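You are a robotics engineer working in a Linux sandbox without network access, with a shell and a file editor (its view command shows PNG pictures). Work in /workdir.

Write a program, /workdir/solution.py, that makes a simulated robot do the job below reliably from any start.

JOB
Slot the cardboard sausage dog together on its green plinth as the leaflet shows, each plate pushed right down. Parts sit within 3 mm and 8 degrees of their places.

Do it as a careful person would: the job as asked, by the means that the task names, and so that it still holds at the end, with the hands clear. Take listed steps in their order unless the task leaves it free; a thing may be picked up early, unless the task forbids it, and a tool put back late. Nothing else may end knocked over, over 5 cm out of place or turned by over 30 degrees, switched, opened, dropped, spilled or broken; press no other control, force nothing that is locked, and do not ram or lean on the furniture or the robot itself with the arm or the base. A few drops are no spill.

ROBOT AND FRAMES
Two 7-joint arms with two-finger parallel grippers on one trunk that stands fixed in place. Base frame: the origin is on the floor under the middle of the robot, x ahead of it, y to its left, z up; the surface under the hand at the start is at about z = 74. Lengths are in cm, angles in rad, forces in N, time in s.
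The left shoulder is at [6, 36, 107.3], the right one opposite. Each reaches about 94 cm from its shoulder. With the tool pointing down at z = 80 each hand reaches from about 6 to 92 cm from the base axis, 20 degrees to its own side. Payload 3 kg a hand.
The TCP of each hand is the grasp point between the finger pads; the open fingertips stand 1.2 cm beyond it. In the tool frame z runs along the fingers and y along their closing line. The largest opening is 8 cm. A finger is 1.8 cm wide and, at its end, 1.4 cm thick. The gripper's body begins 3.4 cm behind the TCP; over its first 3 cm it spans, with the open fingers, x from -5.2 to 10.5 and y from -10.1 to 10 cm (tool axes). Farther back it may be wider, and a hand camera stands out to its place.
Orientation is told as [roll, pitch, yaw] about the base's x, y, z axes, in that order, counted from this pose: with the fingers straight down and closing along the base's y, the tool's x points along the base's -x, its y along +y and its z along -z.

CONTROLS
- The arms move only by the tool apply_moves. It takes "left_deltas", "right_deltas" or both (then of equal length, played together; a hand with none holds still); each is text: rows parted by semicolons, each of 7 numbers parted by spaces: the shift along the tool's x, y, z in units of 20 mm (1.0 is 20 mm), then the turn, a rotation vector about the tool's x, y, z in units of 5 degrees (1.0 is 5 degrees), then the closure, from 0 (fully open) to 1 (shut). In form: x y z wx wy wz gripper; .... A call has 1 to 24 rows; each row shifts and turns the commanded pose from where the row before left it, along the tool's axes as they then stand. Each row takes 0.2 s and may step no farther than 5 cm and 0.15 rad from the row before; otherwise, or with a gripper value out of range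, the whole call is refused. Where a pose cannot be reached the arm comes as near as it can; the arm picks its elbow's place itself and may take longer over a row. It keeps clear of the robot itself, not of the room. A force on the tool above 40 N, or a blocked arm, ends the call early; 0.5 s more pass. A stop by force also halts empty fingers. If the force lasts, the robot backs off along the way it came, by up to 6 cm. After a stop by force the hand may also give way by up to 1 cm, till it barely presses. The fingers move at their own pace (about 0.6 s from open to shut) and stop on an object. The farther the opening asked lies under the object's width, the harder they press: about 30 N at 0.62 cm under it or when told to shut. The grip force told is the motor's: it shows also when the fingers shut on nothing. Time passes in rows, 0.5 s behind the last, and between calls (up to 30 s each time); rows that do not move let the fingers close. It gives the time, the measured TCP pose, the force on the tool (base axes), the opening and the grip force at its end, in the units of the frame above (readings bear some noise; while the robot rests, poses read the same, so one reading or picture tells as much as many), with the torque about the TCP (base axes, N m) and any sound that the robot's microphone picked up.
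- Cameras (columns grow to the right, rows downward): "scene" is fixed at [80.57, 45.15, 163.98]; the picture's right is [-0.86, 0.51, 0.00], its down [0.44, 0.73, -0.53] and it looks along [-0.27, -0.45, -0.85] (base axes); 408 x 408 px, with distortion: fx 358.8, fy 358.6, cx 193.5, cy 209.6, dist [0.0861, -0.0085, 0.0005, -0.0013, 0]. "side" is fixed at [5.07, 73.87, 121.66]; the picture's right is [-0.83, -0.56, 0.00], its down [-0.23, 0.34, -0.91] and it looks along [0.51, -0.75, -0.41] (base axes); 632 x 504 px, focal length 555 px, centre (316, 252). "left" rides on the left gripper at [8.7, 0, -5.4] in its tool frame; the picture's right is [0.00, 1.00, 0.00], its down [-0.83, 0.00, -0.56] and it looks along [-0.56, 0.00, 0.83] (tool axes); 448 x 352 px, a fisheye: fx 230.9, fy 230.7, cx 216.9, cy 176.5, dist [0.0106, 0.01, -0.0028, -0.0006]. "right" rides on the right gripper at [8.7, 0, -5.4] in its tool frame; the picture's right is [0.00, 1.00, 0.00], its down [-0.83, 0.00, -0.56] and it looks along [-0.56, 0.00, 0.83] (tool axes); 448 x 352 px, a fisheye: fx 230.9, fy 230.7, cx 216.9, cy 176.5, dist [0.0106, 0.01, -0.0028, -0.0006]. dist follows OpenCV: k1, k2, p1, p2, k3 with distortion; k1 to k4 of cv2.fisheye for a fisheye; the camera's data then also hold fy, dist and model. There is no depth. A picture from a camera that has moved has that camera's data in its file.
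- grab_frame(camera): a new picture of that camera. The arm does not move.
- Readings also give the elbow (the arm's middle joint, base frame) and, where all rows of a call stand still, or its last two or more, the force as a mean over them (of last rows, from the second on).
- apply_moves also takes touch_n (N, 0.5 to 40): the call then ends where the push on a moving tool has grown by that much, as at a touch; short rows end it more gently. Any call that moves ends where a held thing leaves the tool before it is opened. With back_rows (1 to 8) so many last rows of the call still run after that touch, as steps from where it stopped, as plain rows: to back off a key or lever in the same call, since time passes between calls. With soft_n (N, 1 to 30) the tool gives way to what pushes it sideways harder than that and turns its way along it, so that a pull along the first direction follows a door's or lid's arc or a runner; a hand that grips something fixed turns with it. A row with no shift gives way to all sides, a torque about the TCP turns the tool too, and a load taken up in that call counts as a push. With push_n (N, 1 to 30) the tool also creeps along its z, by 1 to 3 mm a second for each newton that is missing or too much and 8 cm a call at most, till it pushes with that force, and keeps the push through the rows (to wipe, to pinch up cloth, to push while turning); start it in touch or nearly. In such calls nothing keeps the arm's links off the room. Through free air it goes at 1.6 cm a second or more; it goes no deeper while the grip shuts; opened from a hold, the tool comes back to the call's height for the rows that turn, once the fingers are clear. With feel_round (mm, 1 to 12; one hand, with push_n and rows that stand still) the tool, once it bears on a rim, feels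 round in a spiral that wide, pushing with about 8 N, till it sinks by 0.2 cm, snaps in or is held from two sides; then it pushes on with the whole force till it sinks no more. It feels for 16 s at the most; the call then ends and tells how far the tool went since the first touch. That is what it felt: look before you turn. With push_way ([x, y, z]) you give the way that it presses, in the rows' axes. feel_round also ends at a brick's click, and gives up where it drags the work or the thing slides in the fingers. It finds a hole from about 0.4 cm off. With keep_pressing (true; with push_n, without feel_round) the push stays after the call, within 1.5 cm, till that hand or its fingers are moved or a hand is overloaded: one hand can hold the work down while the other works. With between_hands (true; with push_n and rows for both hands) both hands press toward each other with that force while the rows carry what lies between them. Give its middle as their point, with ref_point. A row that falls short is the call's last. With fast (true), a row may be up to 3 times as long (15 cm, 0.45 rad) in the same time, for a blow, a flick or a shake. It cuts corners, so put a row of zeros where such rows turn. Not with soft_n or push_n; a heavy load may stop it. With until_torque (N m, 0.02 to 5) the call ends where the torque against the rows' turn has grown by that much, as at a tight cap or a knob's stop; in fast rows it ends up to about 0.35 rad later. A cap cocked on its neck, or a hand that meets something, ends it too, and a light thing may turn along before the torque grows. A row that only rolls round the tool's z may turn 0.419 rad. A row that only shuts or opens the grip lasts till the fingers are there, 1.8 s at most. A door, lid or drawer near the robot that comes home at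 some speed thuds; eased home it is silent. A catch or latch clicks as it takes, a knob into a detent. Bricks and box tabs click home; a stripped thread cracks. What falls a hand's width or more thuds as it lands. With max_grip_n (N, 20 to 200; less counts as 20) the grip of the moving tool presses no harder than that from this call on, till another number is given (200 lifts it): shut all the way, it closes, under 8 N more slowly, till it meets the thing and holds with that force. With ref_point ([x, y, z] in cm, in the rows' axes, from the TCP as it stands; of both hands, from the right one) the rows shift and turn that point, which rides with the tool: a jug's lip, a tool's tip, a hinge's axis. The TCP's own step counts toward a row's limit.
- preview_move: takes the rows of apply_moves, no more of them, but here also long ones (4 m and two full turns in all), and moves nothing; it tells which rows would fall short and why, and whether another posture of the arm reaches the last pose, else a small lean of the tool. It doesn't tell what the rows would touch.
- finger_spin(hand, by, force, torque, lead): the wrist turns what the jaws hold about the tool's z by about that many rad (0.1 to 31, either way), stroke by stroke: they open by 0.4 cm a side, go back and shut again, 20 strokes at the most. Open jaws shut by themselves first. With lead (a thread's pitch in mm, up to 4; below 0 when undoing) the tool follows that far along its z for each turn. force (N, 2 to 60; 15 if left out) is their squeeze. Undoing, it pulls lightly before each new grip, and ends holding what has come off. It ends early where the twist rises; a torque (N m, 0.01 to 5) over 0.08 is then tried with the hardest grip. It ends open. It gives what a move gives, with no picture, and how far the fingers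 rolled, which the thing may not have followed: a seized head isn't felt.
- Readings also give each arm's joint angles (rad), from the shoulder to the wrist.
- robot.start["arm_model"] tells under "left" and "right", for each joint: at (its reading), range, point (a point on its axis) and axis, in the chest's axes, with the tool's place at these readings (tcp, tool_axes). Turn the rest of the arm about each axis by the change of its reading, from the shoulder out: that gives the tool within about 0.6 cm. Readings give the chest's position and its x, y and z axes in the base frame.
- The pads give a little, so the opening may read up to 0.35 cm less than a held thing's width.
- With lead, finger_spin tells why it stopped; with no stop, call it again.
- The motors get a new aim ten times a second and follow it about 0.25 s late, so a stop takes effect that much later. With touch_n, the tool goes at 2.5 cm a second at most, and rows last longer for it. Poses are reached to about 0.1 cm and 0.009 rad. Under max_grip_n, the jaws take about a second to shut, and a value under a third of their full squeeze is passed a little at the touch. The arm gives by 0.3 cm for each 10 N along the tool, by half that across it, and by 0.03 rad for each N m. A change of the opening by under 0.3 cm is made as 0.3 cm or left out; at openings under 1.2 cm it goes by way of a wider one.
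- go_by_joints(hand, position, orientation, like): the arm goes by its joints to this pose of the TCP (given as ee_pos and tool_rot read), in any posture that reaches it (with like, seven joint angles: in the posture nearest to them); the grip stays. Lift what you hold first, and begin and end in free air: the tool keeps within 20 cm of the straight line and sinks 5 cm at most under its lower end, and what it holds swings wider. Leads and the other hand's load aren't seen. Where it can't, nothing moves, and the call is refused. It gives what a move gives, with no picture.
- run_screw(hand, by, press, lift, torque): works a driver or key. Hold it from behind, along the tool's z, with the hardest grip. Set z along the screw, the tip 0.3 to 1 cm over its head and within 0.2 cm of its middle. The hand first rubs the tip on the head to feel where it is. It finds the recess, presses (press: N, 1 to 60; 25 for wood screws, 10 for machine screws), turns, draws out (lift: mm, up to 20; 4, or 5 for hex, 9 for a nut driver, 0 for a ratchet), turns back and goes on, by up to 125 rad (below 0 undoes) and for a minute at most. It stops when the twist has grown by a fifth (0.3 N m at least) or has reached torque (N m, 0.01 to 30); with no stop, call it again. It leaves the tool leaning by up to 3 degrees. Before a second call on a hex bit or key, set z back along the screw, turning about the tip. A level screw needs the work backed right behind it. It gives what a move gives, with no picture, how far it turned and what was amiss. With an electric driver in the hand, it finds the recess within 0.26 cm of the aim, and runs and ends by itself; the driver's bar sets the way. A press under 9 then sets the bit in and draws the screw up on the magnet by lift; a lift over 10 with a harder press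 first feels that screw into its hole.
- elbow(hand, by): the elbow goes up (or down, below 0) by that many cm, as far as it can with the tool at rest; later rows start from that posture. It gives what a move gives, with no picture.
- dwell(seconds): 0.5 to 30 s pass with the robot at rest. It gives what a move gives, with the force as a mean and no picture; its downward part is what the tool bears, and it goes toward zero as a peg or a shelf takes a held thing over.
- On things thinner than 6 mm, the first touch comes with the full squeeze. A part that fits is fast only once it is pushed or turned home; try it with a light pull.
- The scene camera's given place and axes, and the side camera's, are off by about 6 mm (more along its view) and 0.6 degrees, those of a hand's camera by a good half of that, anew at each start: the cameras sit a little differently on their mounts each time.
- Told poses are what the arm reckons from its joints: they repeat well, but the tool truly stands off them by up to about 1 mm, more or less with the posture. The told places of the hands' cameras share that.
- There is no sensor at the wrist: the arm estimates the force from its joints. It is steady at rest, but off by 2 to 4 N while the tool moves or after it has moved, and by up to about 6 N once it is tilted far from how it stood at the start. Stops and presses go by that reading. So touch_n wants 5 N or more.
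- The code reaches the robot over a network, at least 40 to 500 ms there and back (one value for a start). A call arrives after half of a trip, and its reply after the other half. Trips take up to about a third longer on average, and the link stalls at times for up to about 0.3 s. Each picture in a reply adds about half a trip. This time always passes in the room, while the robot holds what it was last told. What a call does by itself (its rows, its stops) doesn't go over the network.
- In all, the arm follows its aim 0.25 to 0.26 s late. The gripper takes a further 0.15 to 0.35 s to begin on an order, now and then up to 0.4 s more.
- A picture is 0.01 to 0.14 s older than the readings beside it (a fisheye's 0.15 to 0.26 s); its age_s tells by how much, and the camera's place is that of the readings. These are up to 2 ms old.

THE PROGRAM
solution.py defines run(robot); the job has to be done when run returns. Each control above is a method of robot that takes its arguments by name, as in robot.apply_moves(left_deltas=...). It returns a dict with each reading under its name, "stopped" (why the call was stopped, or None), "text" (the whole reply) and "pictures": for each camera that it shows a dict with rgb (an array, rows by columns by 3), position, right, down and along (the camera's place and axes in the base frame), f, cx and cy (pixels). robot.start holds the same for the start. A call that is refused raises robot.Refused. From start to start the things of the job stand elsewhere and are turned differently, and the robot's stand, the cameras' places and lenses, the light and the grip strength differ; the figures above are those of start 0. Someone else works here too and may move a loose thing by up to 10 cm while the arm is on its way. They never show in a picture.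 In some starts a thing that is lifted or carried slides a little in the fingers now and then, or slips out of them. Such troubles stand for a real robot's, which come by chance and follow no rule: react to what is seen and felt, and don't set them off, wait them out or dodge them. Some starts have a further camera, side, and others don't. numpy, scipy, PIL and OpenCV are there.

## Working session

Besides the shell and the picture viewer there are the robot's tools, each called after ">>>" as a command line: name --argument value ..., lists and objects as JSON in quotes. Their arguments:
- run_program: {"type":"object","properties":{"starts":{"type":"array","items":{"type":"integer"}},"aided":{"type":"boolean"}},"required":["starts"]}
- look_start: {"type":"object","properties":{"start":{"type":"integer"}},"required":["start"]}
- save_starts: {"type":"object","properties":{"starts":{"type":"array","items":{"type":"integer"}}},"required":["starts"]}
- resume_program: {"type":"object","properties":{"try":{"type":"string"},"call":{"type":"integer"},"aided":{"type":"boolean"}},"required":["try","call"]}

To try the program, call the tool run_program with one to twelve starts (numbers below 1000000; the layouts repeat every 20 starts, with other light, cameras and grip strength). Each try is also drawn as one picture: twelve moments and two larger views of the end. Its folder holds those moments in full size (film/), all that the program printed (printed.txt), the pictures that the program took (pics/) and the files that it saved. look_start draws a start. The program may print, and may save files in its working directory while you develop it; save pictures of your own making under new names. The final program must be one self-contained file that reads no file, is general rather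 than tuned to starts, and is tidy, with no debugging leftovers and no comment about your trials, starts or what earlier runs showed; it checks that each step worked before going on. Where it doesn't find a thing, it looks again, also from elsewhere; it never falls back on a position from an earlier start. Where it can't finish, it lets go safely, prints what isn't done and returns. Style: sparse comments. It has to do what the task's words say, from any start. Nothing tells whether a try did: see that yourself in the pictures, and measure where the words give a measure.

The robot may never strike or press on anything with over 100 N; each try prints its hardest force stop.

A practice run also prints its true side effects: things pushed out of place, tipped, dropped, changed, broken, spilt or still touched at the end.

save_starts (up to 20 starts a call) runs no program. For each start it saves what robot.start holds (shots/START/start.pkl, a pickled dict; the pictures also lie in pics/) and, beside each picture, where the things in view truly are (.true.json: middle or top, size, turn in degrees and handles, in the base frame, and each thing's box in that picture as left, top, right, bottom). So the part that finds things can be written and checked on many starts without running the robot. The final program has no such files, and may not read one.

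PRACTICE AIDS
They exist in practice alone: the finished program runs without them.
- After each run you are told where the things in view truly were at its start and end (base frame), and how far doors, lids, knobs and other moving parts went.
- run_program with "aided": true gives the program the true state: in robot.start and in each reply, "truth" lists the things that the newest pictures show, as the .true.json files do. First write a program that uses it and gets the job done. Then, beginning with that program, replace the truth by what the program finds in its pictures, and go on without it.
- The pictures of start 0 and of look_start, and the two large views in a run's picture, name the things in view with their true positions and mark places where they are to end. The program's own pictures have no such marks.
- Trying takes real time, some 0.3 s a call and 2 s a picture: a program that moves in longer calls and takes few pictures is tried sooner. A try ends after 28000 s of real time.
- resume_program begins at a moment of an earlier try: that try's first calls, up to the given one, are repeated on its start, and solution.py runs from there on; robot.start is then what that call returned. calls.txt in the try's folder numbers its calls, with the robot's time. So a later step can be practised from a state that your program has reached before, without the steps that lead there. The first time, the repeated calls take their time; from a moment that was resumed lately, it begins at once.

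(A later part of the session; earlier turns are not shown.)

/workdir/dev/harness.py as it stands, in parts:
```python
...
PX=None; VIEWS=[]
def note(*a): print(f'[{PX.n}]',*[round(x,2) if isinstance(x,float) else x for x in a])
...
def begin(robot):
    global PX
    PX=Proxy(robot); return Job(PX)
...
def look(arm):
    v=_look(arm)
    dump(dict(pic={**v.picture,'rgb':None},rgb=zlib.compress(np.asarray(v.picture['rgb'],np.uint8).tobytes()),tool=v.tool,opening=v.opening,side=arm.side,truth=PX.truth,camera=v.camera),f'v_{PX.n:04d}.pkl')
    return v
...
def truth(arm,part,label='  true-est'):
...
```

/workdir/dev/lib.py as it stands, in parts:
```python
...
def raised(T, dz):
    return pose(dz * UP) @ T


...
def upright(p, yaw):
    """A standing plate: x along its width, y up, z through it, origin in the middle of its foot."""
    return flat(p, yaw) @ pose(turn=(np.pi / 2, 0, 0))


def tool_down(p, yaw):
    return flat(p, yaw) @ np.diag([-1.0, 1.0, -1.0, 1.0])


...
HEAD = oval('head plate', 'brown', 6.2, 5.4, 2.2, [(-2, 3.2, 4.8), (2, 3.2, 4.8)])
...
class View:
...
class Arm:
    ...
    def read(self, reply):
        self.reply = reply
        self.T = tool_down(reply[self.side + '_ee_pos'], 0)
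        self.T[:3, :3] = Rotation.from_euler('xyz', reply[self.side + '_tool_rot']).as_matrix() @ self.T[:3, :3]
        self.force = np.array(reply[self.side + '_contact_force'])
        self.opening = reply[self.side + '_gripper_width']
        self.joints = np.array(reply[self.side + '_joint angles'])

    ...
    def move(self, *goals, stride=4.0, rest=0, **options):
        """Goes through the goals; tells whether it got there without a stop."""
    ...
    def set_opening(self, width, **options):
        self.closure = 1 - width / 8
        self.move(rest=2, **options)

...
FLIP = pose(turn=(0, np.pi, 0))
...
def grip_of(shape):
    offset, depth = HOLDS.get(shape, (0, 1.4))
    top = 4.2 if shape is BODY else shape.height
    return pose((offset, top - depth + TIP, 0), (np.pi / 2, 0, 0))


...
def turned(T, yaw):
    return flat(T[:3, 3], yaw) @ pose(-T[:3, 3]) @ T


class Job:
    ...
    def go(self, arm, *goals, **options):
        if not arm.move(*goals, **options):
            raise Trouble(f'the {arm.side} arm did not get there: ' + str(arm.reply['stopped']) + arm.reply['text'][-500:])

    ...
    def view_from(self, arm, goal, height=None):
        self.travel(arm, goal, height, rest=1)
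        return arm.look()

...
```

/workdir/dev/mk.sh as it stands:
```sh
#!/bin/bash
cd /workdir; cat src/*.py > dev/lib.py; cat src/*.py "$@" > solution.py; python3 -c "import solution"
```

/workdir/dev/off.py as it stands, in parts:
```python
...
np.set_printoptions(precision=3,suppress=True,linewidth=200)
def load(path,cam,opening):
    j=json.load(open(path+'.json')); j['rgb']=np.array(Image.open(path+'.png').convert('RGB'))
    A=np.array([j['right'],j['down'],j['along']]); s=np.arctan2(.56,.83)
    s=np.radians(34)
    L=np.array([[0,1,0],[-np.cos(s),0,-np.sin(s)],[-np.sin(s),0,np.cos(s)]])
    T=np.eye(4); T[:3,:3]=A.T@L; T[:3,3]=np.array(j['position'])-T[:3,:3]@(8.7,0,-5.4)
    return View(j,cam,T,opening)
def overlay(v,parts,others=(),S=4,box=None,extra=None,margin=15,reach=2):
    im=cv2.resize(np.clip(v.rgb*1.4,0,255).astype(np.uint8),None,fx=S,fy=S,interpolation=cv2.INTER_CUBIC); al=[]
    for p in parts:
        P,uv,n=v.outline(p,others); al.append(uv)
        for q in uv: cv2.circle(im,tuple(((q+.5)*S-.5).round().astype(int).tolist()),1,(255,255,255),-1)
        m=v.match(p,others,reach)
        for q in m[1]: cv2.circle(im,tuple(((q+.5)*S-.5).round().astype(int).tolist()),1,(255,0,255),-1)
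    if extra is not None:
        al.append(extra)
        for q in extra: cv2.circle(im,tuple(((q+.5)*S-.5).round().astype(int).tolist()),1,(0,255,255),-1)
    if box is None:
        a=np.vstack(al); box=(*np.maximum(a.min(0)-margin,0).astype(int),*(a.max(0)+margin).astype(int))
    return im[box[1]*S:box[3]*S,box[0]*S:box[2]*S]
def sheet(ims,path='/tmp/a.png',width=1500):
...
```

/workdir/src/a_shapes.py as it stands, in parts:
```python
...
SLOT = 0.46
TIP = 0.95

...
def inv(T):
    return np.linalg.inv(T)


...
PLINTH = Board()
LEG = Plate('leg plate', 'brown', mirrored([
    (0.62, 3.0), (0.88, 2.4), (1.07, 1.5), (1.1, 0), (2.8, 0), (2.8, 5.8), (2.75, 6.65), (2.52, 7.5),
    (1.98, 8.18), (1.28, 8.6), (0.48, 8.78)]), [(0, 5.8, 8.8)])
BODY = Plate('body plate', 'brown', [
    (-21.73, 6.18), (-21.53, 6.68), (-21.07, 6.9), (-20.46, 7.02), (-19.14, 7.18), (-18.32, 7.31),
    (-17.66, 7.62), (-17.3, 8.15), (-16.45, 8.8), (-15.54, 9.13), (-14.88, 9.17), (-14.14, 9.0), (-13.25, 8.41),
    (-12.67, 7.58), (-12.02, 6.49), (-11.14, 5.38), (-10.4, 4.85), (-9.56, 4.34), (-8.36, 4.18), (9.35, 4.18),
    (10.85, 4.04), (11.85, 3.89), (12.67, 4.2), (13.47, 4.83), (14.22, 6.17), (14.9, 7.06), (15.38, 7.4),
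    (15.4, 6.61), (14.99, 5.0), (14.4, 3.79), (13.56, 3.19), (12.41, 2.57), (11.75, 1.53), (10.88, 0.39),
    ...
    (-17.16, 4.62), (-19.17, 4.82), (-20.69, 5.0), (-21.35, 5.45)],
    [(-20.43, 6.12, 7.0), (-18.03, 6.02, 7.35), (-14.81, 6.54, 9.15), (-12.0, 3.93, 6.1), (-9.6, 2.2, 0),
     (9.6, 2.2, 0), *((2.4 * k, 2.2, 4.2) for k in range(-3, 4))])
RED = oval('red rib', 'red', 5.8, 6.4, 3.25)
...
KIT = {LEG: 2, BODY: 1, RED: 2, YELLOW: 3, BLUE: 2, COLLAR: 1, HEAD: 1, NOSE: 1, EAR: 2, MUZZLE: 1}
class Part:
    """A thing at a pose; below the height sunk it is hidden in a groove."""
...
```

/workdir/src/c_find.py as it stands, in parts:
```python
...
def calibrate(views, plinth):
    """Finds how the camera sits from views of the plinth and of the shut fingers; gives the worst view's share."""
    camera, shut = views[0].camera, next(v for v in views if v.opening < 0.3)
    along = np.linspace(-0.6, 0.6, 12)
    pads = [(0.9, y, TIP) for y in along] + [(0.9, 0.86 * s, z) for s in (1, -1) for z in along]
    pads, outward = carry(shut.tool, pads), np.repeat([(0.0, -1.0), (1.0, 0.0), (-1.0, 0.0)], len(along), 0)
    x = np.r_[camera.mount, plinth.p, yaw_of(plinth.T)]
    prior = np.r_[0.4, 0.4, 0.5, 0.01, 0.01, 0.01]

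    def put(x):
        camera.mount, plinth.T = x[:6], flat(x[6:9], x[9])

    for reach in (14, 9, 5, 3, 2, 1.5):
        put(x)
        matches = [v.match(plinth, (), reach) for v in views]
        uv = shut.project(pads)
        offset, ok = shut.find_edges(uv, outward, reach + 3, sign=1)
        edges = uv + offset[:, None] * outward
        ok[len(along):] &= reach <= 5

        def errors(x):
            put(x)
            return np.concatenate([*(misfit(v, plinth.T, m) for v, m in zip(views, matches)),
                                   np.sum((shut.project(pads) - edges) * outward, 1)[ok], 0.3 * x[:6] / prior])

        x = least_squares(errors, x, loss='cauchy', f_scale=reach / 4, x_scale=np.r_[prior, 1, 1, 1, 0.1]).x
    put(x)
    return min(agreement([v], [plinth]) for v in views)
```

```bash
cd /workdir && python3 - <<'EOF'
s=open('src/a_shapes.py').read()
s=s.replace("TIP = 0.95","TIP = 1.25").replace("(-9.6, 2.2, 0),\n     (9.6, 2.2, 0)","(-9.6, 2.0, 0),\n     (9.6, 2.0, 0)")
open('src/a_shapes.py','w').write(s)
s=open('src/c_find.py').read()
s=s.replace("(0.9, y, TIP)","(0.9, y, 0.95)")
open('src/c_find.py','w').write(s)
s=open('dev/off.py').read()
i=s.index('def load'); j=s.index('def overlay')
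s=s[:i]+'''import zlib,lib
SHAPES={s.name:s for s in (*KIT,PLINTH)}
def Obj(n): return object.__new__(getattr(lib,n))
class Up(pickle.Unpickler):
    def persistent_load(s,n): return None if n=='robot' else {} if n=='reply' else SHAPES[n]
    def find_class(s,m,n): return Obj if n=='Obj' else super().find_class(m,n)
def ld(p): return Up(open(p,'rb')).load()
def load(run,n,cam=None):
    d=ld(f'{run}/v_{n:04d}.pkl'); d['pic']['rgb']=np.frombuffer(zlib.decompress(d['rgb']),np.uint8).reshape(352,448,3)
    v=View(d['pic'],cam or d['camera'],d['tool'],d['opening']); v.truth=d['truth']; v.side=d['side']; v.extra=d
    return v
'''+s[j:]
open('dev/off.py','w').write(s)
EOF
dev/mk.sh; cat > /tmp/o.py <<'EOF'
import sys; sys.path.insert(0,'/workdir/dev')
from off import *
ims=[]
for run,n,sh,x,z,flip in (('012',51,LEG,-.04,7.87,0),('012',83,LEG,-.01,7.88,0),('013',155,RED,.07,5.9,0),('013',157,RED,.07,5.9,0),('013',117,BODY,-.04,3.28,1)):
    v=load(f'runs/{run}_start0',n)
    g=grip_of(sh); g=FLIP@g if flip else g
    held=inv(g); held[[0,2],3]=x,z
    p=Part(sh,v.tool@held)
    ims.append(overlay(v,[p],S=4,box=(170,20,265,330)))
sheet(ims,width=2000)
EOF
python3 /tmp/o.py
```

```text
(no output)
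```

View /tmp/a.png

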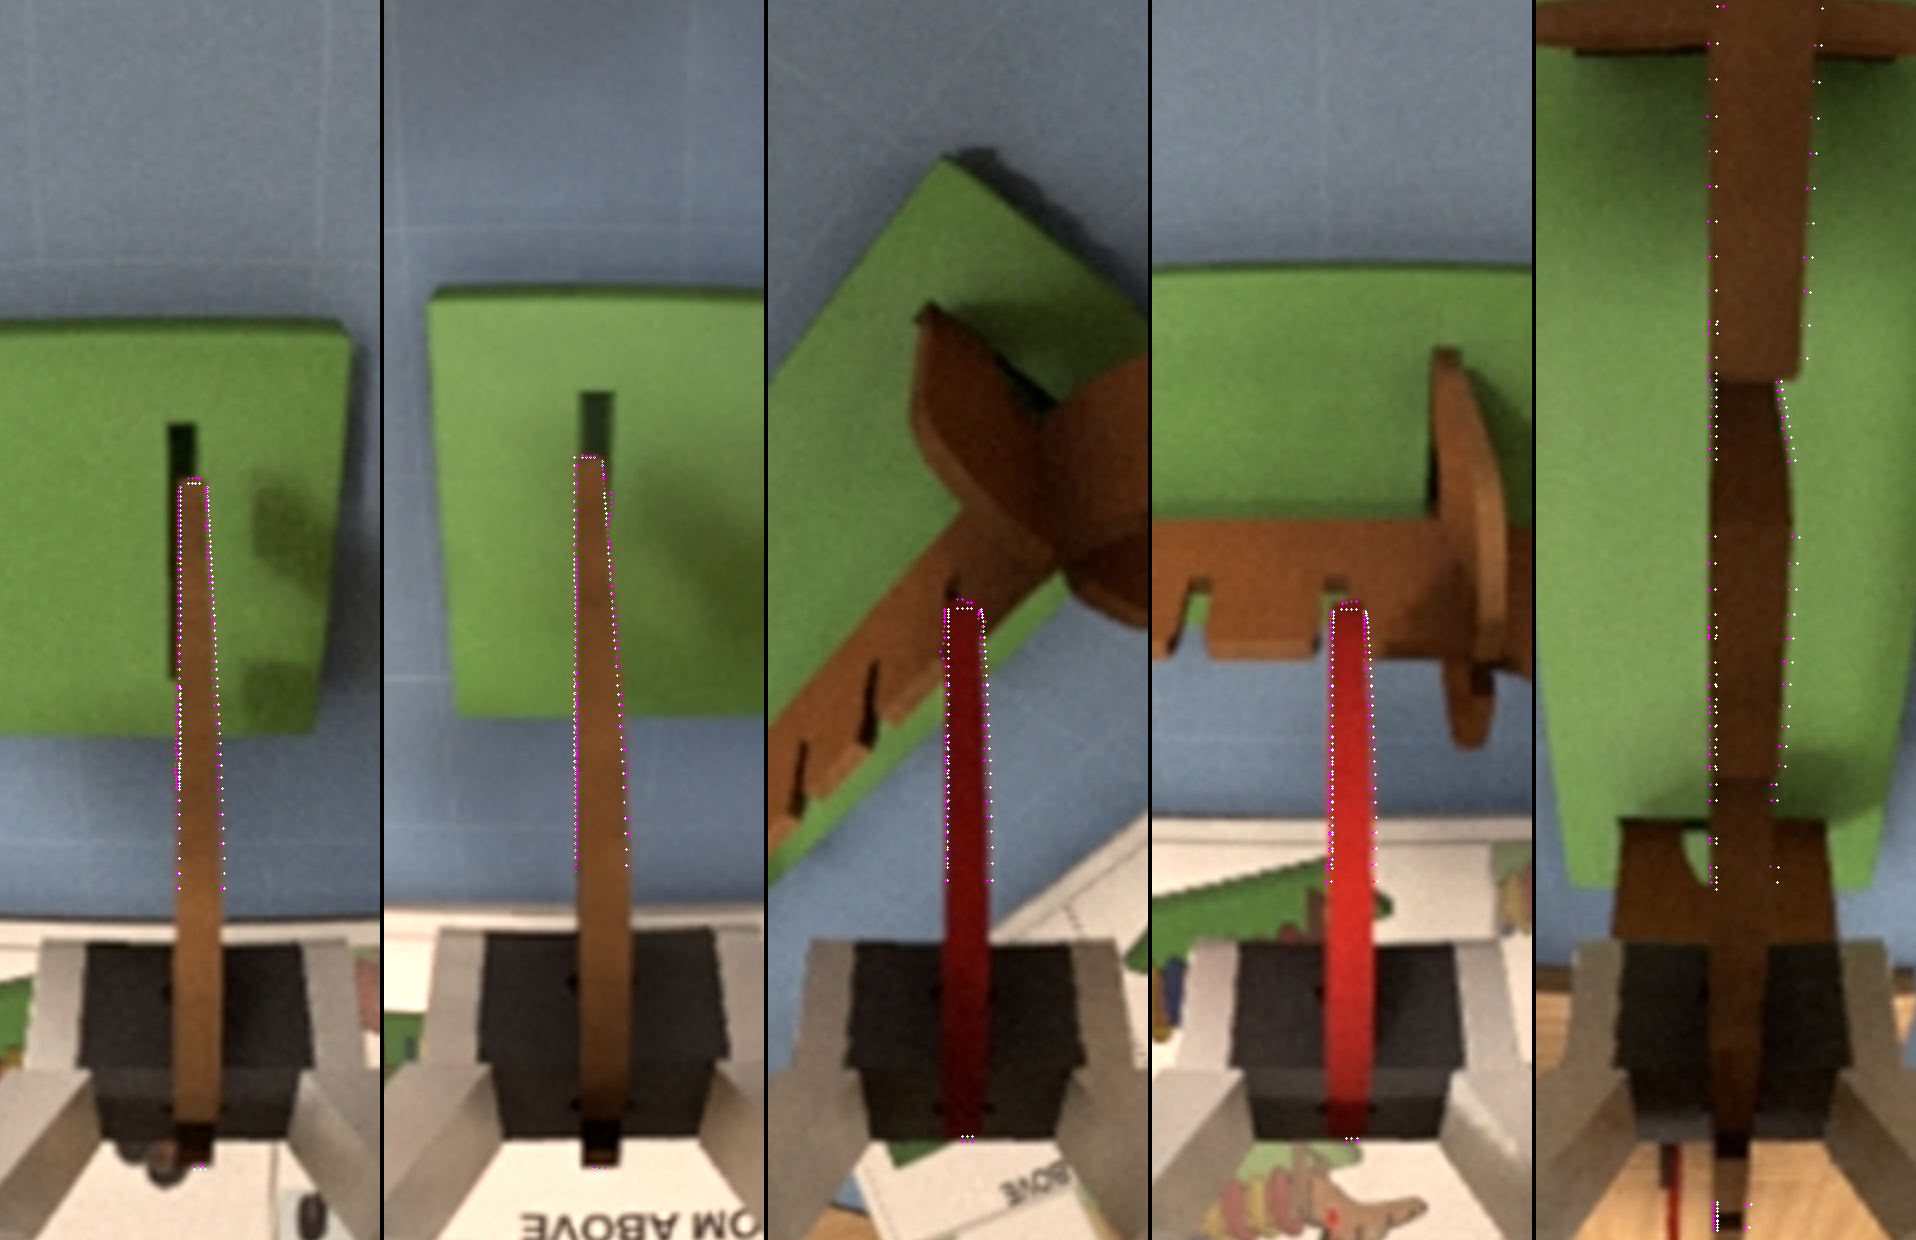

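```bash
cd /workdir && cat > dev/t_e.py <<'EOF'

def run(robot):
    J=begin(robot); J.floor=74.6; arm=J.left
    known={}
    def see(ts):
        for t in ts:
            c=np.array(t['centre']); l=known.setdefault(t['name'],[])
            if l and min(np.linalg.norm(c-x) for x in l)>1 and len(l)>=KIT.get(SHAPES.get(t['name']),1) and t['name']!=cur: note('MOVED',t['name'],c,t['yaw'],l)
            if not l or min(np.linalg.norm(c-x) for x in l)>1: l.append(c)
    cur=None; ts0=robot.start['truth']; see(ts0)
    pl=[t for t in ts0 if 'plinth' in t['name']][0]; J.floor=pl['foot_top_z'][0]
    try:
      for sh in (LEG,RED,HEAD):
        cur=sh.name
        t=max((t for t in ts0 if t['name']==sh.name),key=lambda t:t['centre'][1])
        arm.closure=.75
        J.view_from(arm,tool_down((*t['centre'][:2],J.floor+12),-np.pi/2),J.floor+14); see(PX.truth)
        t=max((t for t in PX.truth if t['name']==sh.name),key=lambda t:t['centre'][1])
        T=upright((*t['centre'][:2],J.floor+.4),np.radians(t['yaw']))
        if T[1,0]<0: T=T@FLIP
        g=T@grip_of(sh); J.go(arm,raised(g,2),g,stride=2); arm.set_opening(0); g=arm.aim
        p=Part(sh,T); held=inv(arm.T)@T
        J.go(arm,*(raised(turned(g,.018*(-1)**k),.25*k) for k in range(4) for _ in range(3)),raised(g,1.5),raised(g,3))
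        J.go(arm,raised(g,12),tool_down((*pl['centre'][:2],g[2,3]+12),-1),raised(g,12),raised(g,2),stride=4.5)
        arm.look(); p.T=arm.T@held; truth(arm,p); see(PX.truth)
        arm.move(g,stride=.5,touch_n=8); arm.set_opening(1.5); J.go(arm,raised(arm.aim,4))
    except Trouble as e:
        note(str(e)[:300]); arm.look(); note([t for t in PX.truth if t['name']==cur])
EOF
dev/mk.sh dev/harness.py dev/t_e.py
```

```text
(no output)
```

>>> run_program --starts '[1,2,3,4,5,6,7,8,9,10,11,12]' --aided true

```text
start 1: the program ran to its end; ended at 57 s after 30 calls; force stops 0; side effects: none; picture: runs/014_start1/film.png
truly, at the start (base frame, cm): green plinth middle [63.2, 3.3, 75.3], turned -93.0 degrees; body plate middle [48.4, 6.3, 79.8], turned -93.0 degrees; leg plate middle [70.9, 38.3, 79.4], turned -93.0 degrees; leg plate middle [67.5, -19.6, 79.4], turned -93.0 degrees; red rib middle [63.0, 29.9, 78.2], turned -93.0 degrees; yellow rib middle [55.6, 30.4, 77.9], turned -93.0 degrees; red rib middle [59.6, -28.0, 78.2], turned -93.0 degrees; yellow rib middle [52.2, -27.5, 77.9], turned -93.0 degrees; blue rib middle [45.3, -18.3, 77.7], turned -93.0 degrees; yellow rib middle [44.8, -27.1, 77.9], turned -93.0 degrees; blue rib middle [52.7, -18.7, 77.7], turned -93.0 degrees; green collar middle [63.5, 38.7, 78.4], turned -93.0 degrees; head plate middle [70.4, 29.5, 77.7], turned -93.0 degrees; muzzle plate middle [48.2, 30.8, 77.0], turned -93.0 degrees; nose plate middle [48.7, 39.6, 76.5], turned -93.0 degrees; ear plate middle [56.1, 39.2, 78.2], turned -93.0 degrees
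truly, at the end (base frame, cm): green plinth middle [63.2, 3.3, 75.3], turned -93.0 degrees; body plate middle [48.4, 6.3, 79.8], turned -93.0 degrees; leg plate middle [70.9, 38.3, 79.4], turned -93.0 degrees; leg plate middle [67.5, -19.6, 79.4], turned -93.0 degrees; red rib middle [63.0, 30.0, 78.2], turned -93.0 degrees; yellow rib middle [55.6, 30.4, 77.9], turned -93.0 degrees; red rib middle [59.6, -28.0, 78.2], turned -93.0 degrees; yellow rib middle [52.2, -27.5, 77.9], turned -93.0 degrees; blue rib middle [45.3, -18.3, 77.7], turned -93.0 degrees; yellow rib middle [44.8, -27.1, 77.9], turned -93.0 degrees; blue rib middle [52.7, -18.7, 77.7], turned -93.0 degrees; green collar middle [63.5, 38.8, 78.4], turned -93.0 degrees; head plate middle [70.4, 29.6, 77.7], turned -93.0 degrees; muzzle plate middle [48.2, 30.8, 77.0], turned -93.0 degrees; nose plate middle [48.7, 39.6, 76.5], turned -93.0 degrees; ear plate middle [56.1, 39.2, 78.2], turned -93.0 degrees
[7]   true-est leg plate [ 0.03  0.02 -0.01] dyaw -0.1 tilt 0 [77.0, 85.8]
[17]   true-est red rib [0.02 0.   0.01] dyaw 0.3 tilt 0 [77.0, 83.4]
[27]   true-est head plate [ 0.01 -0.09 -0.04] dyaw -0.5 tilt 0 [77.0, 82.4]

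start 2: the program ran to its end; ended at 59 s after 30 calls; force stops 0; side effects: none; picture: runs/014_start2/film.png
truly, at the start (base frame, cm): green plinth middle [61.1, 8.0, 75.3], turned -93.0 degrees; body plate middle [46.3, 11.0, 79.8], turned -93.0 degrees; leg plate middle [68.8, 43.0, 79.4], turned -93.0 degrees; leg plate middle [65.4, -14.9, 79.4], turned -93.0 degrees; red rib middle [60.9, 34.7, 78.2], turned -93.0 degrees; yellow rib middle [53.5, 35.1, 77.9], turned -93.0 degrees; red rib middle [57.5, -23.2, 78.2], turned -93.0 degrees; yellow rib middle [50.1, -22.8, 77.9], turned -93.0 degrees; blue rib middle [43.2, -13.6, 77.7], turned -93.0 degrees; yellow rib middle [42.7, -22.3, 77.9], turned -93.0 degrees; blue rib middle [50.6, -14.0, 77.7], turned -93.0 degrees; green collar middle [61.5, 43.5, 78.4], turned -93.0 degrees; head plate middle [68.3, 34.2, 77.7], turned -93.0 degrees; muzzle plate middle [46.2, 35.6, 77.0], turned -93.0 degrees; nose plate middle [46.7, 44.3, 76.5], turned -93.0 degrees; ear plate middle [54.1, 43.9, 78.2], turned -93.0 degrees
truly, at the end (base frame, cm): green plinth middle [61.1, 8.0, 75.3], turned -93.0 degrees; body plate middle [46.3, 11.0, 79.8], turned -93.0 degrees; leg plate middle [68.8, 43.0, 79.4], turned -93.0 degrees; leg plate middle [65.4, -14.9, 79.4], turned -93.0 degrees; red rib middle [60.9, 34.8, 78.2], turned -93.0 degrees; yellow rib middle [53.5, 35.1, 77.9], turned -93.0 degrees; red rib middle [57.5, -23.2, 78.2], turned -93.0 degrees; yellow rib middle [50.1, -22.8, 77.9], turned -93.0 degrees; blue rib middle [43.2, -13.6, 77.7], turned -93.0 degrees; yellow rib middle [42.7, -22.3, 77.9], turned -93.0 degrees; blue rib middle [50.6, -14.0, 77.7], turned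 -93.0 degrees; green collar middle [61.4, 43.5, 78.4], turned -93.0 degrees; head plate middle [68.3, 34.3, 77.7], turned -93.0 degrees; muzzle plate middle [46.1, 35.6, 77.0], turned -93.0 degrees; nose plate middle [46.7, 44.3, 76.5], turned -93.0 degrees; ear plate middle [54.0, 43.9, 78.2], turned -93.0 degrees
[7]   true-est leg plate [-0.04 -0.09 -0.02] dyaw 0.6 tilt 0 [77.0, 85.8]
[17]   true-est red rib [0.05 0.02 0.01] dyaw -0.3 tilt 0 [77.0, 83.4]
[27]   true-est head plate [ 0.02 -0.06 -0.05] dyaw -0.4 tilt 0 [77.0, 82.4]

start 3: the program ran to its end; ended at 54 s after 30 calls; force stops 0; side effects: none; picture: runs/014_start3/film.png
truly, at the start (base frame, cm): green plinth middle [63.6, 6.9, 75.3], turned -91.0 degrees; body plate middle [48.7, 9.4, 79.8], turned -91.0 degrees; leg plate middle [70.1, 42.2, 79.4], turned -91.0 degrees; leg plate middle [68.7, -15.8, 79.4], turned -91.0 degrees; red rib middle [62.4, 33.6, 78.2], turned -91.0 degrees; yellow rib middle [55.0, 33.7, 77.9], turned -91.0 degrees; red rib middle [61.1, -24.4, 78.2], turned -91.0 degrees; yellow rib middle [53.7, -24.2, 77.9], turned -91.0 degrees; blue rib middle [46.5, -15.3, 77.7], turned -91.0 degrees; yellow rib middle [46.3, -24.1, 77.9], turned -91.0 degrees; blue rib middle [53.9, -15.4, 77.7], turned -91.0 degrees; green collar middle [62.7, 42.4, 78.4], turned -91.0 degrees; head plate middle [69.8, 33.4, 77.7], turned -91.0 degrees; muzzle plate middle [47.6, 33.9, 77.0], turned -91.0 degrees; nose plate middle [47.9, 42.7, 76.5], turned -91.0 degrees; ear plate middle [55.3, 42.5, 78.2], turned -91.0 degrees
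truly, at the end (base frame, cm): green plinth middle [63.6, 6.9, 75.3], turned -91.0 degrees; body plate middle [48.7, 9.4, 79.8], turned -91.0 degrees; leg plate middle [70.0, 42.2, 79.4], turned -91.0 degrees; leg plate middle [68.7, -15.8, 79.4], turned -91.0 degrees; red rib middle [62.4, 33.6, 78.2], turned -91.0 degrees; yellow rib middle [55.0, 33.7, 77.9], turned -91.0 degrees; red rib middle [61.1, -24.4, 78.2], turned -91.0 degrees; yellow rib middle [53.7, -24.2, 77.9], turned -91.0 degrees; blue rib middle [46.5, -15.3, 77.7], turned -91.0 degrees; yellow rib middle [46.3, -24.1, 77.9], turned -91.0 degrees; blue rib middle [53.9, -15.4, 77.7], turned -91.0 degrees; green collar middle [62.6, 42.4, 78.4], turned -91.0 degrees; head plate middle [69.8, 33.5, 77.7], turned -91.0 degrees; muzzle plate middle [47.6, 33.9, 77.0], turned -91.0 degrees; nose plate middle [47.8, 42.7, 76.5], turned -91.0 degrees; ear plate middle [55.2, 42.5, 78.2], turned -91.0 degrees
[7]   true-est leg plate [-0.03  0.04  0.01] dyaw -0.2 tilt 0 [77.0, 85.8]
[17]   true-est red rib [-0.03 -0.03 -0.02] dyaw -0.0 tilt 0 [77.0, 83.4]
[27]   true-est head plate [ 0.01 -0.03  0.01] dyaw -0.4 tilt 0 [77.0, 82.4]

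start 4: the program ran to its end; ended at 54 s after 30 calls; force stops 0; side effects: none; picture: runs/014_start4/film.png
truly, at the start (base frame, cm): green plinth middle [61.5, 7.3, 75.3], turned 80.0 degrees; body plate middle [47.2, 4.4, 79.8], turned -91.0 degrees; leg plate middle [68.2, 37.5, 79.4], turned -91.0 degrees; leg plate middle [67.5, -20.5, 79.4], turned -91.0 degrees; red rib middle [60.7, 28.7, 78.2], turned -91.0 degrees; yellow rib middle [53.3, 28.8, 77.9], turned -91.0 degrees; red rib middle [60.0, -29.3, 78.2], turned -91.0 degrees; yellow rib middle [52.6, -29.2, 77.9], turned -91.0 degrees; blue rib middle [45.3, -20.3, 77.7], turned -91.0 degrees; yellow rib middle [45.2, -29.1, 77.9], turned -91.0 degrees; blue rib middle [52.7, -20.4, 77.7], turned -91.0 degrees; green collar middle [60.8, 37.5, 78.4], turned -91.0 degrees; head plate middle [68.1, 28.7, 77.7], turned -91.0 degrees; muzzle plate middle [45.9, 28.9, 77.0], turned -91.0 degrees; nose plate middle [46.0, 37.7, 76.5], turned -91.0 degrees; ear plate middle [53.4, 37.6, 78.2], turned -91.0 degrees
truly, at the end (base frame, cm): green plinth middle [61.5, 7.3, 75.3], turned 80.0 degrees; body plate middle [47.2, 4.4, 79.8], turned -91.0 degrees; leg plate middle [68.2, 37.4, 79.4], turned -91.0 degrees; leg plate middle [67.5, -20.5, 79.4], turned -91.0 degrees; red rib middle [60.7, 28.7, 78.2], turned -91.0 degrees; yellow rib middle [53.3, 28.8, 77.9], turned -91.0 degrees; red rib middle [60.0, -29.3, 78.2], turned -91.0 degrees; yellow rib middle [52.6, -29.2, 77.9], turned -91.0 degrees; blue rib middle [45.3, -20.3, 77.7], turned -91.0 degrees; yellow rib middle [45.2, -29.1, 77.9], turned -91.0 degrees; blue rib middle [52.7, -20.4, 77.7], turned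 -91.0 degrees; green collar middle [60.8, 37.5, 78.4], turned -91.0 degrees; head plate middle [68.1, 28.6, 77.7], turned -91.0 degrees; muzzle plate middle [45.9, 28.9, 77.0], turned -91.0 degrees; nose plate middle [46.0, 37.7, 76.5], turned -91.0 degrees; ear plate middle [53.4, 37.6, 78.2], turned -91.0 degrees
[7]   true-est leg plate [ 0.03 -0.1   0.09] dyaw 0.0 tilt 0 [77.1, 85.9]
[17]   true-est red rib [-0.02  0.05 -0.05] dyaw -0.2 tilt 0 [77.0, 83.4]
[27]   true-est head plate [-0.09 -0.01 -0.03] dyaw 0.6 tilt 0 [77.0, 82.4]

start 5: the program ran to its end; ended at 53 s after 30 calls; force stops 0; side effects: none; picture: runs/014_start5/film.png
truly, at the start (base frame, cm): green plinth middle [70.6, 5.3, 75.3], turned -89.0 degrees; body plate middle [55.5, 7.1, 79.8], turned -89.0 degrees; leg plate middle [75.6, 40.8, 79.4], turned -89.0 degrees; leg plate middle [76.6, -17.2, 79.4], turned -89.0 degrees; red rib middle [68.3, 31.9, 78.2], turned -89.0 degrees; yellow rib middle [60.9, 31.7, 77.9], turned -89.0 degrees; red rib middle [69.3, -26.1, 78.2], turned -89.0 degrees; yellow rib middle [61.9, -26.3, 77.9], turned -89.0 degrees; blue rib middle [54.4, -17.6, 77.7], turned -89.0 degrees; yellow rib middle [54.5, -26.4, 77.9], turned -89.0 degrees; blue rib middle [61.8, -17.5, 77.7], turned -89.0 degrees; green collar middle [68.2, 40.7, 78.4], turned -89.0 degrees; head plate middle [75.7, 32.0, 77.7], turned -89.0 degrees; muzzle plate middle [53.5, 31.6, 77.0], turned -89.0 degrees; nose plate middle [53.4, 40.4, 76.5], turned -89.0 degrees; ear plate middle [60.8, 40.5, 78.2], turned -89.0 degrees
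truly, at the end (base frame, cm): green plinth middle [70.6, 5.3, 75.3], turned -89.0 degrees; body plate middle [55.5, 7.1, 79.8], turned -89.0 degrees; leg plate middle [75.5, 40.8, 79.4], turned -89.0 degrees; leg plate middle [76.6, -17.2, 79.4], turned -89.0 degrees; red rib middle [68.3, 31.9, 78.2], turned -89.0 degrees; yellow rib middle [60.9, 31.7, 77.9], turned -89.0 degrees; red rib middle [69.3, -26.1, 78.2], turned -89.0 degrees; yellow rib middle [61.9, -26.3, 77.9], turned -89.0 degrees; blue rib middle [54.4, -17.6, 77.7], turned -89.0 degrees; yellow rib middle [54.5, -26.4, 77.9], turned -89.0 degrees; blue rib middle [61.8, -17.5, 77.7], turned -89.0 degrees; green collar middle [68.2, 40.7, 78.4], turned -89.0 degrees; head plate middle [75.7, 32.0, 77.7], turned -89.0 degrees; muzzle plate middle [53.5, 31.6, 77.0], turned -89.0 degrees; nose plate middle [53.4, 40.4, 76.5], turned -89.0 degrees; ear plate middle [60.8, 40.5, 78.2], turned -89.0 degrees
[7]   true-est leg plate [ 0.02  0.   -1.16] dyaw -0.2 tilt 0 [75.8, 84.6]
[17]   true-est red rib [-0.03 -0.01  0.02] dyaw -0.1 tilt 0 [77.0, 83.4]
[27]   true-est head plate [-0.09  0.02 -0.06] dyaw -0.4 tilt 0 [77.0, 82.4]

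start 6: the program ran to its end; ended at 54 s after 30 calls; force stops 0; side effects: none; picture: runs/014_start6/film.png
truly, at the start (base frame, cm): green plinth middle [61.0, -4.3, 75.3], turned -52.0 degrees; body plate middle [45.7, 0.4, 79.8], turned -88.0 degrees; leg plate middle [64.8, 34.6, 79.4], turned -88.0 degrees; leg plate middle [67.3, -23.4, 79.4], turned -88.0 degrees; red rib middle [57.8, 25.5, 78.2], turned -88.0 degrees; yellow rib middle [50.4, 25.2, 77.9], turned -88.0 degrees; red rib middle [60.3, -32.5, 78.2], turned -88.0 degrees; yellow rib middle [52.9, -32.8, 77.9], turned -88.0 degrees; blue rib middle [45.1, -24.3, 77.7], turned -88.0 degrees; yellow rib middle [45.5, -33.1, 77.9], turned -88.0 degrees; blue rib middle [52.5, -24.0, 77.7], turned -88.0 degrees; green collar middle [57.5, 34.3, 78.4], turned -88.0 degrees; head plate middle [65.2, 25.8, 77.7], turned -88.0 degrees; muzzle plate middle [43.0, 24.9, 77.0], turned -88.0 degrees; nose plate middle [42.7, 33.6, 76.5], turned -88.0 degrees; ear plate middle [50.1, 34.0, 78.2], turned -88.0 degrees
truly, at the end (base frame, cm): green plinth middle [61.0, -4.3, 75.3], turned -52.0 degrees; body plate middle [45.7, 0.4, 79.8], turned -88.0 degrees; leg plate middle [64.8, 34.6, 79.4], turned -88.0 degrees; leg plate middle [67.3, -23.4, 79.4], turned -88.0 degrees; red rib middle [57.8, 25.5, 78.2], turned -88.0 degrees; yellow rib middle [50.4, 25.2, 77.9], turned -88.0 degrees; red rib middle [60.3, -32.5, 78.2], turned -88.0 degrees; yellow rib middle [52.9, -32.8, 77.9], turned -88.0 degrees; blue rib middle [45.1, -24.3, 77.7], turned -88.0 degrees; yellow rib middle [45.5, -33.1, 77.9], turned -88.0 degrees; blue rib middle [52.5, -24.0, 77.7], turned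 -88.0 degrees; green collar middle [57.5, 34.3, 78.4], turned -88.0 degrees; head plate middle [65.2, 25.8, 77.7], turned -88.0 degrees; muzzle plate middle [43.0, 24.9, 77.0], turned -88.0 degrees; nose plate middle [42.7, 33.7, 76.5], turned -88.0 degrees; ear plate middle [50.1, 34.0, 78.2], turned -88.0 degrees
[7]   true-est leg plate [ 0.07 -0.02 -0.06] dyaw -0.3 tilt 0 [77.0, 85.8]
[17]   true-est red rib [-0.04 -0.04 -0.01] dyaw -0.1 tilt 0 [77.0, 83.4]
[27]   true-est head plate [-0.01  0.05 -0.04] dyaw -0.3 tilt 0 [77.0, 82.4]

start 7: the program ran to its end; ended at 54 s after 30 calls; force stops 0; side effects: none; picture: runs/014_start7/film.png
truly, at the start (base frame, cm): green plinth middle [60.8, 9.3, 75.3], turned -92.0 degrees; body plate middle [45.9, 12.0, 79.8], turned -92.0 degrees; leg plate middle [67.8, 44.4, 79.4], turned -92.0 degrees; leg plate middle [65.5, -13.5, 79.4], turned -92.0 degrees; red rib middle [60.1, 35.9, 78.2], turned -92.0 degrees; yellow rib middle [52.7, 36.2, 77.9], turned -92.0 degrees; red rib middle [57.7, -22.0, 78.2], turned -92.0 degrees; yellow rib middle [50.3, -21.7, 77.9], turned -92.0 degrees; blue rib middle [43.3, -12.6, 77.7], turned -92.0 degrees; yellow rib middle [42.9, -21.4, 77.9], turned -92.0 degrees; blue rib middle [50.7, -12.9, 77.7], turned -92.0 degrees; green collar middle [60.4, 44.7, 78.4], turned -92.0 degrees; head plate middle [67.5, 35.6, 77.7], turned -92.0 degrees; muzzle plate middle [45.3, 36.5, 77.0], turned -92.0 degrees; nose plate middle [45.7, 45.3, 76.5], turned -92.0 degrees; ear plate middle [53.1, 45.0, 78.2], turned -92.0 degrees
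truly, at the end (base frame, cm): green plinth middle [60.8, 9.3, 75.3], turned -92.0 degrees; body plate middle [45.9, 12.0, 79.8], turned -92.0 degrees; leg plate middle [68.0, 44.4, 79.4], turned -92.0 degrees; leg plate middle [65.5, -13.5, 79.4], turned -92.0 degrees; red rib middle [60.1, 35.9, 78.2], turned -92.0 degrees; yellow rib middle [52.7, 36.2, 77.9], turned -92.0 degrees; red rib middle [57.7, -22.0, 78.2], turned -92.0 degrees; yellow rib middle [50.3, -21.7, 77.9], turned -92.0 degrees; blue rib middle [43.3, -12.6, 77.7], turned -92.0 degrees; yellow rib middle [42.9, -21.4, 77.9], turned -92.0 degrees; blue rib middle [50.7, -12.9, 77.7], turned -92.0 degrees; green collar middle [60.4, 44.7, 78.4], turned -92.0 degrees; head plate middle [67.5, 35.7, 77.7], turned -92.0 degrees; muzzle plate middle [45.3, 36.5, 77.0], turned -92.0 degrees; nose plate middle [45.6, 45.3, 76.5], turned -92.0 degrees; ear plate middle [53.0, 45.0, 78.2], turned -92.0 degrees
[7]   true-est leg plate [-0.02 -0.07 -0.08] dyaw 0.6 tilt 0 [77.0, 85.8]
[17]   true-est red rib [-0.03  0.02 -0.03] dyaw 0.3 tilt 0 [77.0, 83.4]
[27]   true-est head plate [-0.08  0.04 -0.07] dyaw -0.0 tilt 0 [77.0, 82.4]

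start 8: the program ran to its end; ended at 62 s after 30 calls; force stops 0; side effects: none; picture: runs/014_start8/film.png
truly, at the start (base frame, cm): green plinth middle [65.9, -2.9, 75.3], turned -92.0 degrees; body plate middle [50.9, -0.3, 79.8], turned -92.0 degrees; leg plate middle [72.7, 32.3, 79.4], turned -92.0 degrees; leg plate middle [70.7, -25.7, 79.4], turned -92.0 degrees; red rib middle [65.0, 23.7, 78.2], turned -92.0 degrees; yellow rib middle [57.6, 24.0, 77.9], turned -92.0 degrees; red rib middle [63.0, -34.2, 78.2], turned -92.0 degrees; yellow rib middle [55.6, -34.0, 77.9], turned -92.0 degrees; blue rib middle [48.5, -24.9, 77.7], turned -92.0 degrees; yellow rib middle [48.2, -33.7, 77.9], turned -92.0 degrees; blue rib middle [55.9, -25.2, 77.7], turned -92.0 degrees; green collar middle [65.3, 32.5, 78.4], turned -92.0 degrees; head plate middle [72.4, 23.5, 77.7], turned -92.0 degrees; muzzle plate middle [50.2, 24.2, 77.0], turned -92.0 degrees; nose plate middle [50.5, 33.0, 76.5], turned -92.0 degrees; ear plate middle [57.9, 32.8, 78.2], turned -92.0 degrees
truly, at the end (base frame, cm): green plinth middle [65.9, -2.9, 75.3], turned -92.0 degrees; body plate middle [50.9, -0.3, 79.8], turned -92.0 degrees; leg plate middle [72.7, 32.3, 79.4], turned -92.0 degrees; leg plate middle [70.7, -25.7, 79.4], turned -92.0 degrees; red rib middle [65.0, 23.7, 78.2], turned -92.0 degrees; yellow rib middle [57.6, 24.0, 77.9], turned -92.0 degrees; red rib middle [63.0, -34.2, 78.2], turned -92.0 degrees; yellow rib middle [55.6, -34.0, 77.9], turned -92.0 degrees; blue rib middle [48.5, -24.9, 77.7], turned -92.0 degrees; yellow rib middle [48.2, -33.7, 77.9], turned -92.0 degrees; blue rib middle [55.9, -25.2, 77.7],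 turned -92.0 degrees; green collar middle [65.3, 32.5, 78.4], turned -92.0 degrees; head plate middle [72.4, 23.5, 77.7], turned -92.0 degrees; muzzle plate middle [50.2, 24.2, 77.0], turned -92.0 degrees; nose plate middle [50.5, 33.0, 76.5], turned -92.0 degrees; ear plate middle [57.9, 32.8, 78.2], turned -92.0 degrees
[7]   true-est leg plate [-0.03 -0.   -0.06] dyaw -0.3 tilt 0 [77.0, 85.8]
[17]   true-est red rib [ 0.01 -0.01 -0.09] dyaw 0.2 tilt 0 [77.0, 83.4]
[27]   true-est head plate [-0.   -0.01 -0.06] dyaw -0.3 tilt 0 [77.0, 82.4]

start 9: the program ran to its end; ended at 52 s after 30 calls; force stops 0; side effects: none; picture: runs/014_start9/film.png
truly, at the start (base frame, cm): green plinth middle [67.6, 13.9, 75.3], turned -87.0 degrees; body plate middle [52.5, 15.2, 79.8], turned -87.0 degrees; leg plate middle [71.4, 49.5, 79.4], turned -87.0 degrees; leg plate middle [74.4, -8.4, 79.4], turned -87.0 degrees; red rib middle [64.4, 40.3, 78.2], turned -87.0 degrees; yellow rib middle [57.0, 39.9, 77.9], turned -87.0 degrees; red rib middle [67.5, -17.6, 78.2], turned -87.0 degrees; yellow rib middle [60.1, -18.0, 77.9], turned -87.0 degrees; blue rib middle [52.2, -9.6, 77.7], turned -87.0 degrees; yellow rib middle [52.7, -18.4, 77.9], turned -87.0 degrees; blue rib middle [59.6, -9.2, 77.7], turned -87.0 degrees; green collar middle [64.0, 49.1, 78.4], turned -87.0 degrees; head plate middle [71.8, 40.7, 77.7], turned -87.0 degrees; muzzle plate middle [49.7, 39.6, 77.0], turned -87.0 degrees; nose plate middle [49.2, 48.3, 76.5], turned -87.0 degrees; ear plate middle [56.6, 48.7, 78.2], turned -87.0 degrees
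truly, at the end (base frame, cm): green plinth middle [67.6, 13.9, 75.3], turned -87.0 degrees; body plate middle [52.5, 15.2, 79.8], turned -87.0 degrees; leg plate middle [71.3, 49.6, 79.4], turned -87.0 degrees; leg plate middle [74.4, -8.4, 79.4], turned -87.0 degrees; red rib middle [64.3, 40.3, 78.2], turned -87.0 degrees; yellow rib middle [57.0, 40.0, 77.9], turned -87.0 degrees; red rib middle [67.5, -17.6, 78.2], turned -87.0 degrees; yellow rib middle [60.1, -18.0, 77.9], turned -87.0 degrees; blue rib middle [52.2, -9.6, 77.7], turned -87.0 degrees; yellow rib middle [52.7, -18.4, 77.9], turned -87.0 degrees; blue rib middle [59.6, -9.2, 77.7], turned -87.0 degrees; green collar middle [63.9, 49.1, 78.4], turned -87.0 degrees; head plate middle [71.8, 40.8, 77.7], turned -87.0 degrees; muzzle plate middle [49.6, 39.6, 77.0], turned -87.0 degrees; nose plate middle [49.1, 48.4, 76.5], turned -87.0 degrees; ear plate middle [56.5, 48.7, 78.2], turned -87.0 degrees
[7]   true-est leg plate [ 0.02 -0.04  0.05] dyaw -0.2 tilt 0 [77.1, 85.9]
[17]   true-est red rib [-0.07  0.01  0.01] dyaw -0.6 tilt 0 [77.0, 83.4]
[27]   true-est head plate [-0.    0.01  0.03] dyaw -0.2 tilt 0 [77.0, 82.4]

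start 10: the program ran to its end; ended at 64 s after 30 calls; force stops 0; side effects: none; picture: runs/014_start10/film.png
truly, at the start (base frame, cm): green plinth middle [69.3, -1.3, 75.3], turned -103.0 degrees; body plate middle [52.8, 3.2, 79.8], turned -85.0 degrees; leg plate middle [70.2, 38.2, 79.4], turned -85.0 degrees; leg plate middle [75.6, -19.5, 79.4], turned -85.0 degrees; red rib middle [63.6, 28.8, 78.2], turned -85.0 degrees; yellow rib middle [56.3, 28.1, 77.9], turned -85.0 degrees; red rib middle [69.0, -28.9, 78.2], turned -85.0 degrees; yellow rib middle [61.6, -29.6, 77.9], turned -85.0 degrees; blue rib middle [53.4, -21.6, 77.7], turned -85.0 degrees; yellow rib middle [54.3, -30.3, 77.9], turned -85.0 degrees; blue rib middle [60.8, -20.9, 77.7], turned -85.0 degrees; green collar middle [62.8, 37.6, 78.4], turned -85.0 degrees; head plate middle [71.0, 29.5, 77.7], turned -85.0 degrees; muzzle plate middle [48.9, 27.4, 77.0], turned -85.0 degrees; nose plate middle [48.1, 36.2, 76.5], turned -85.0 degrees; ear plate middle [55.4, 36.9, 78.2], turned -85.0 degrees
truly, at the end (base frame, cm): green plinth middle [69.3, -1.3, 75.3], turned -103.0 degrees; body plate middle [52.8, 3.2, 79.8], turned -85.0 degrees; leg plate middle [70.2, 38.3, 79.4], turned -85.0 degrees; leg plate middle [75.6, -19.5, 79.4], turned -85.0 degrees; red rib middle [63.6, 28.7, 78.2], turned -85.0 degrees; yellow rib middle [56.3, 28.1, 77.9], turned -85.0 degrees; red rib middle [69.0, -28.9, 78.2], turned -85.0 degrees; yellow rib middle [61.6, -29.6, 77.9], turned -85.0 degrees; blue rib middle [53.4, -21.6, 77.7], turned -85.0 degrees; yellow rib middle [54.3, -30.3, 77.9], turned -85.0 degrees; blue rib middle [60.8, -20.9, 77.7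], turned -85.0 degrees; green collar middle [62.8, 37.6, 78.4], turned -85.0 degrees; head plate middle [71.0, 29.5, 77.7], turned -85.0 degrees; muzzle plate middle [48.9, 27.4, 77.0], turned -85.0 degrees; nose plate middle [48.1, 36.2, 76.5], turned -85.0 degrees; ear plate middle [55.4, 36.9, 78.2], turned -85.0 degrees
[7]   true-est leg plate [-0.05  0.06 -0.01] dyaw -0.6 tilt 0 [77.0, 85.7]
[17]   true-est red rib [ 0.06  0.05 -0.06] dyaw -0.0 tilt 0 [76.9, 83.3]
[27]   true-est head plate [-0.02 -0.06 -0.03] dyaw 0.1 tilt 0 [77.0, 82.4]

start 11: the program ran to its end; ended at 53 s after 30 calls; force stops 0; side effects: none; picture: runs/014_start11/film.png
truly, at the start (base frame, cm): green plinth middle [64.6, 5.9, 75.3], turned -99.0 degrees; body plate middle [51.9, 5.1, 79.8], turned -86.0 degrees; leg plate middle [70.1, 39.8, 79.4], turned -86.0 degrees; leg plate middle [74.2, -18.0, 79.4], turned -86.0 degrees; red rib middle [63.3, 30.5, 78.2], turned -86.0 degrees; yellow rib middle [55.9, 30.0, 77.9], turned -86.0 degrees; red rib middle [67.4, -27.3, 78.2], turned -86.0 degrees; yellow rib middle [60.1, -27.9, 77.9], turned -86.0 degrees; blue rib middle [52.0, -19.6, 77.7], turned -86.0 degrees; yellow rib middle [52.7, -28.4, 77.9], turned -86.0 degrees; blue rib middle [59.4, -19.1, 77.7], turned -86.0 degrees; green collar middle [62.7, 39.3, 78.4], turned -86.0 degrees; head plate middle [70.7, 31.1, 77.7], turned -86.0 degrees; muzzle plate middle [48.5, 29.5, 77.0], turned -86.0 degrees; nose plate middle [47.9, 38.3, 76.5], turned -86.0 degrees; ear plate middle [55.3, 38.8, 78.2], turned -86.0 degrees
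truly, at the end (base frame, cm): green plinth middle [64.6, 5.9, 75.3], turned -99.0 degrees; body plate middle [51.9, 5.1, 79.8], turned -86.0 degrees; leg plate middle [70.1, 39.8, 79.4], turned -86.0 degrees; leg plate middle [74.2, -18.0, 79.4], turned -86.0 degrees; red rib middle [63.3, 30.5, 78.2], turned -86.0 degrees; yellow rib middle [55.9, 30.0, 77.9], turned -86.0 degrees; red rib middle [67.4, -27.3, 78.2], turned -86.0 degrees; yellow rib middle [60.1, -27.9, 77.9], turned -86.0 degrees; blue rib middle [52.0, -19.6, 77.7], turned -86.0 degrees; yellow rib middle [52.7, -28.4, 77.9], turned -86.0 degrees; blue rib middle [59.4, -19.1, 77.7], turned -86.0 degrees; green collar middle [62.7, 39.3, 78.4], turned -86.0 degrees; head plate middle [70.7, 31.0, 77.7], turned -86.0 degrees; muzzle plate middle [48.5, 29.5, 77.0], turned -86.0 degrees; nose plate middle [47.9, 38.3, 76.5], turned -86.0 degrees; ear plate middle [55.3, 38.8, 78.2], turned -86.0 degrees
[7]   true-est leg plate [-0.05  0.02  0.  ] dyaw -0.3 tilt 0 [77.0, 85.7]
[17]   true-est red rib [-0.   -0.01  0.02] dyaw -0.6 tilt 0 [77.1, 83.5]
[27]   true-est head plate [ 0.1  -0.06 -0.04] dyaw -0.4 tilt 0 [77.0, 82.4]

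start 12: the program ran to its end; ended at 55 s after 30 calls; force stops 0; side effects: none; picture: runs/014_start12/film.png
truly, at the start (base frame, cm): green plinth middle [64.8, 9.7, 75.3], turned -80.0 degrees; body plate middle [51.4, 10.9, 79.8], turned -90.0 degrees; leg plate middle [71.8, 44.3, 79.4], turned -90.0 degrees; leg plate middle [72.2, -13.7, 79.4], turned -90.0 degrees; red rib middle [64.4, 35.5, 78.2], turned -90.0 degrees; yellow rib middle [57.0, 35.4, 77.9], turned -90.0 degrees; red rib middle [64.9, -22.5, 78.2], turned -90.0 degrees; yellow rib middle [57.5, -22.6, 77.9], turned -90.0 degrees; blue rib middle [50.0, -13.8, 77.7], turned -90.0 degrees; yellow rib middle [50.1, -22.6, 77.9], turned -90.0 degrees; blue rib middle [57.4, -13.8, 77.7], turned -90.0 degrees; green collar middle [64.4, 44.3, 78.4], turned -90.0 degrees; head plate middle [71.8, 35.5, 77.7], turned -90.0 degrees; muzzle plate middle [49.6, 35.4, 77.0], turned -90.0 degrees; nose plate middle [49.6, 44.2, 76.5], turned -90.0 degrees; ear plate middle [57.0, 44.2, 78.2], turned -90.0 degrees
truly, at the end (base frame, cm): green plinth middle [64.8, 9.7, 75.3], turned -80.0 degrees; body plate middle [51.4, 10.9, 79.8], turned -90.0 degrees; leg plate middle [71.8, 44.4, 79.4], turned -90.0 degrees; leg plate middle [72.2, -13.7, 79.4], turned -90.0 degrees; red rib middle [64.4, 35.5, 78.2], turned -90.0 degrees; yellow rib middle [57.0, 35.4, 77.9], turned -90.0 degrees; red rib middle [64.9, -22.5, 78.2], turned -90.0 degrees; yellow rib middle [57.5, -22.6, 77.9], turned -90.0 degrees; blue rib middle [50.0, -13.8, 77.7], turned -90.0 degrees; yellow rib middle [50.1, -22.6, 77.9], turned -90.0 degrees; blue rib middle [57.4, -13.8, 77.7],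 turned -90.0 degrees; green collar middle [64.4, 44.3, 78.4], turned -90.0 degrees; head plate middle [71.8, 35.6, 77.7], turned -90.0 degrees; muzzle plate middle [49.6, 35.4, 77.0], turned -90.0 degrees; nose plate middle [49.6, 44.2, 76.5], turned -90.0 degrees; ear plate middle [57.0, 44.2, 78.2], turned -90.0 degrees
[7]   true-est leg plate [ 0.05  0.05 -0.09] dyaw -0.2 tilt 0 [77.0, 85.9]
[17]   true-est red rib [ 0.02 -0.05  0.  ] dyaw -0.2 tilt 0 [77.0, 83.4]
[27]   true-est head plate [-0.01 -0.02 -0.45] dyaw 0.6 tilt 0 [76.5, 82.0]
```

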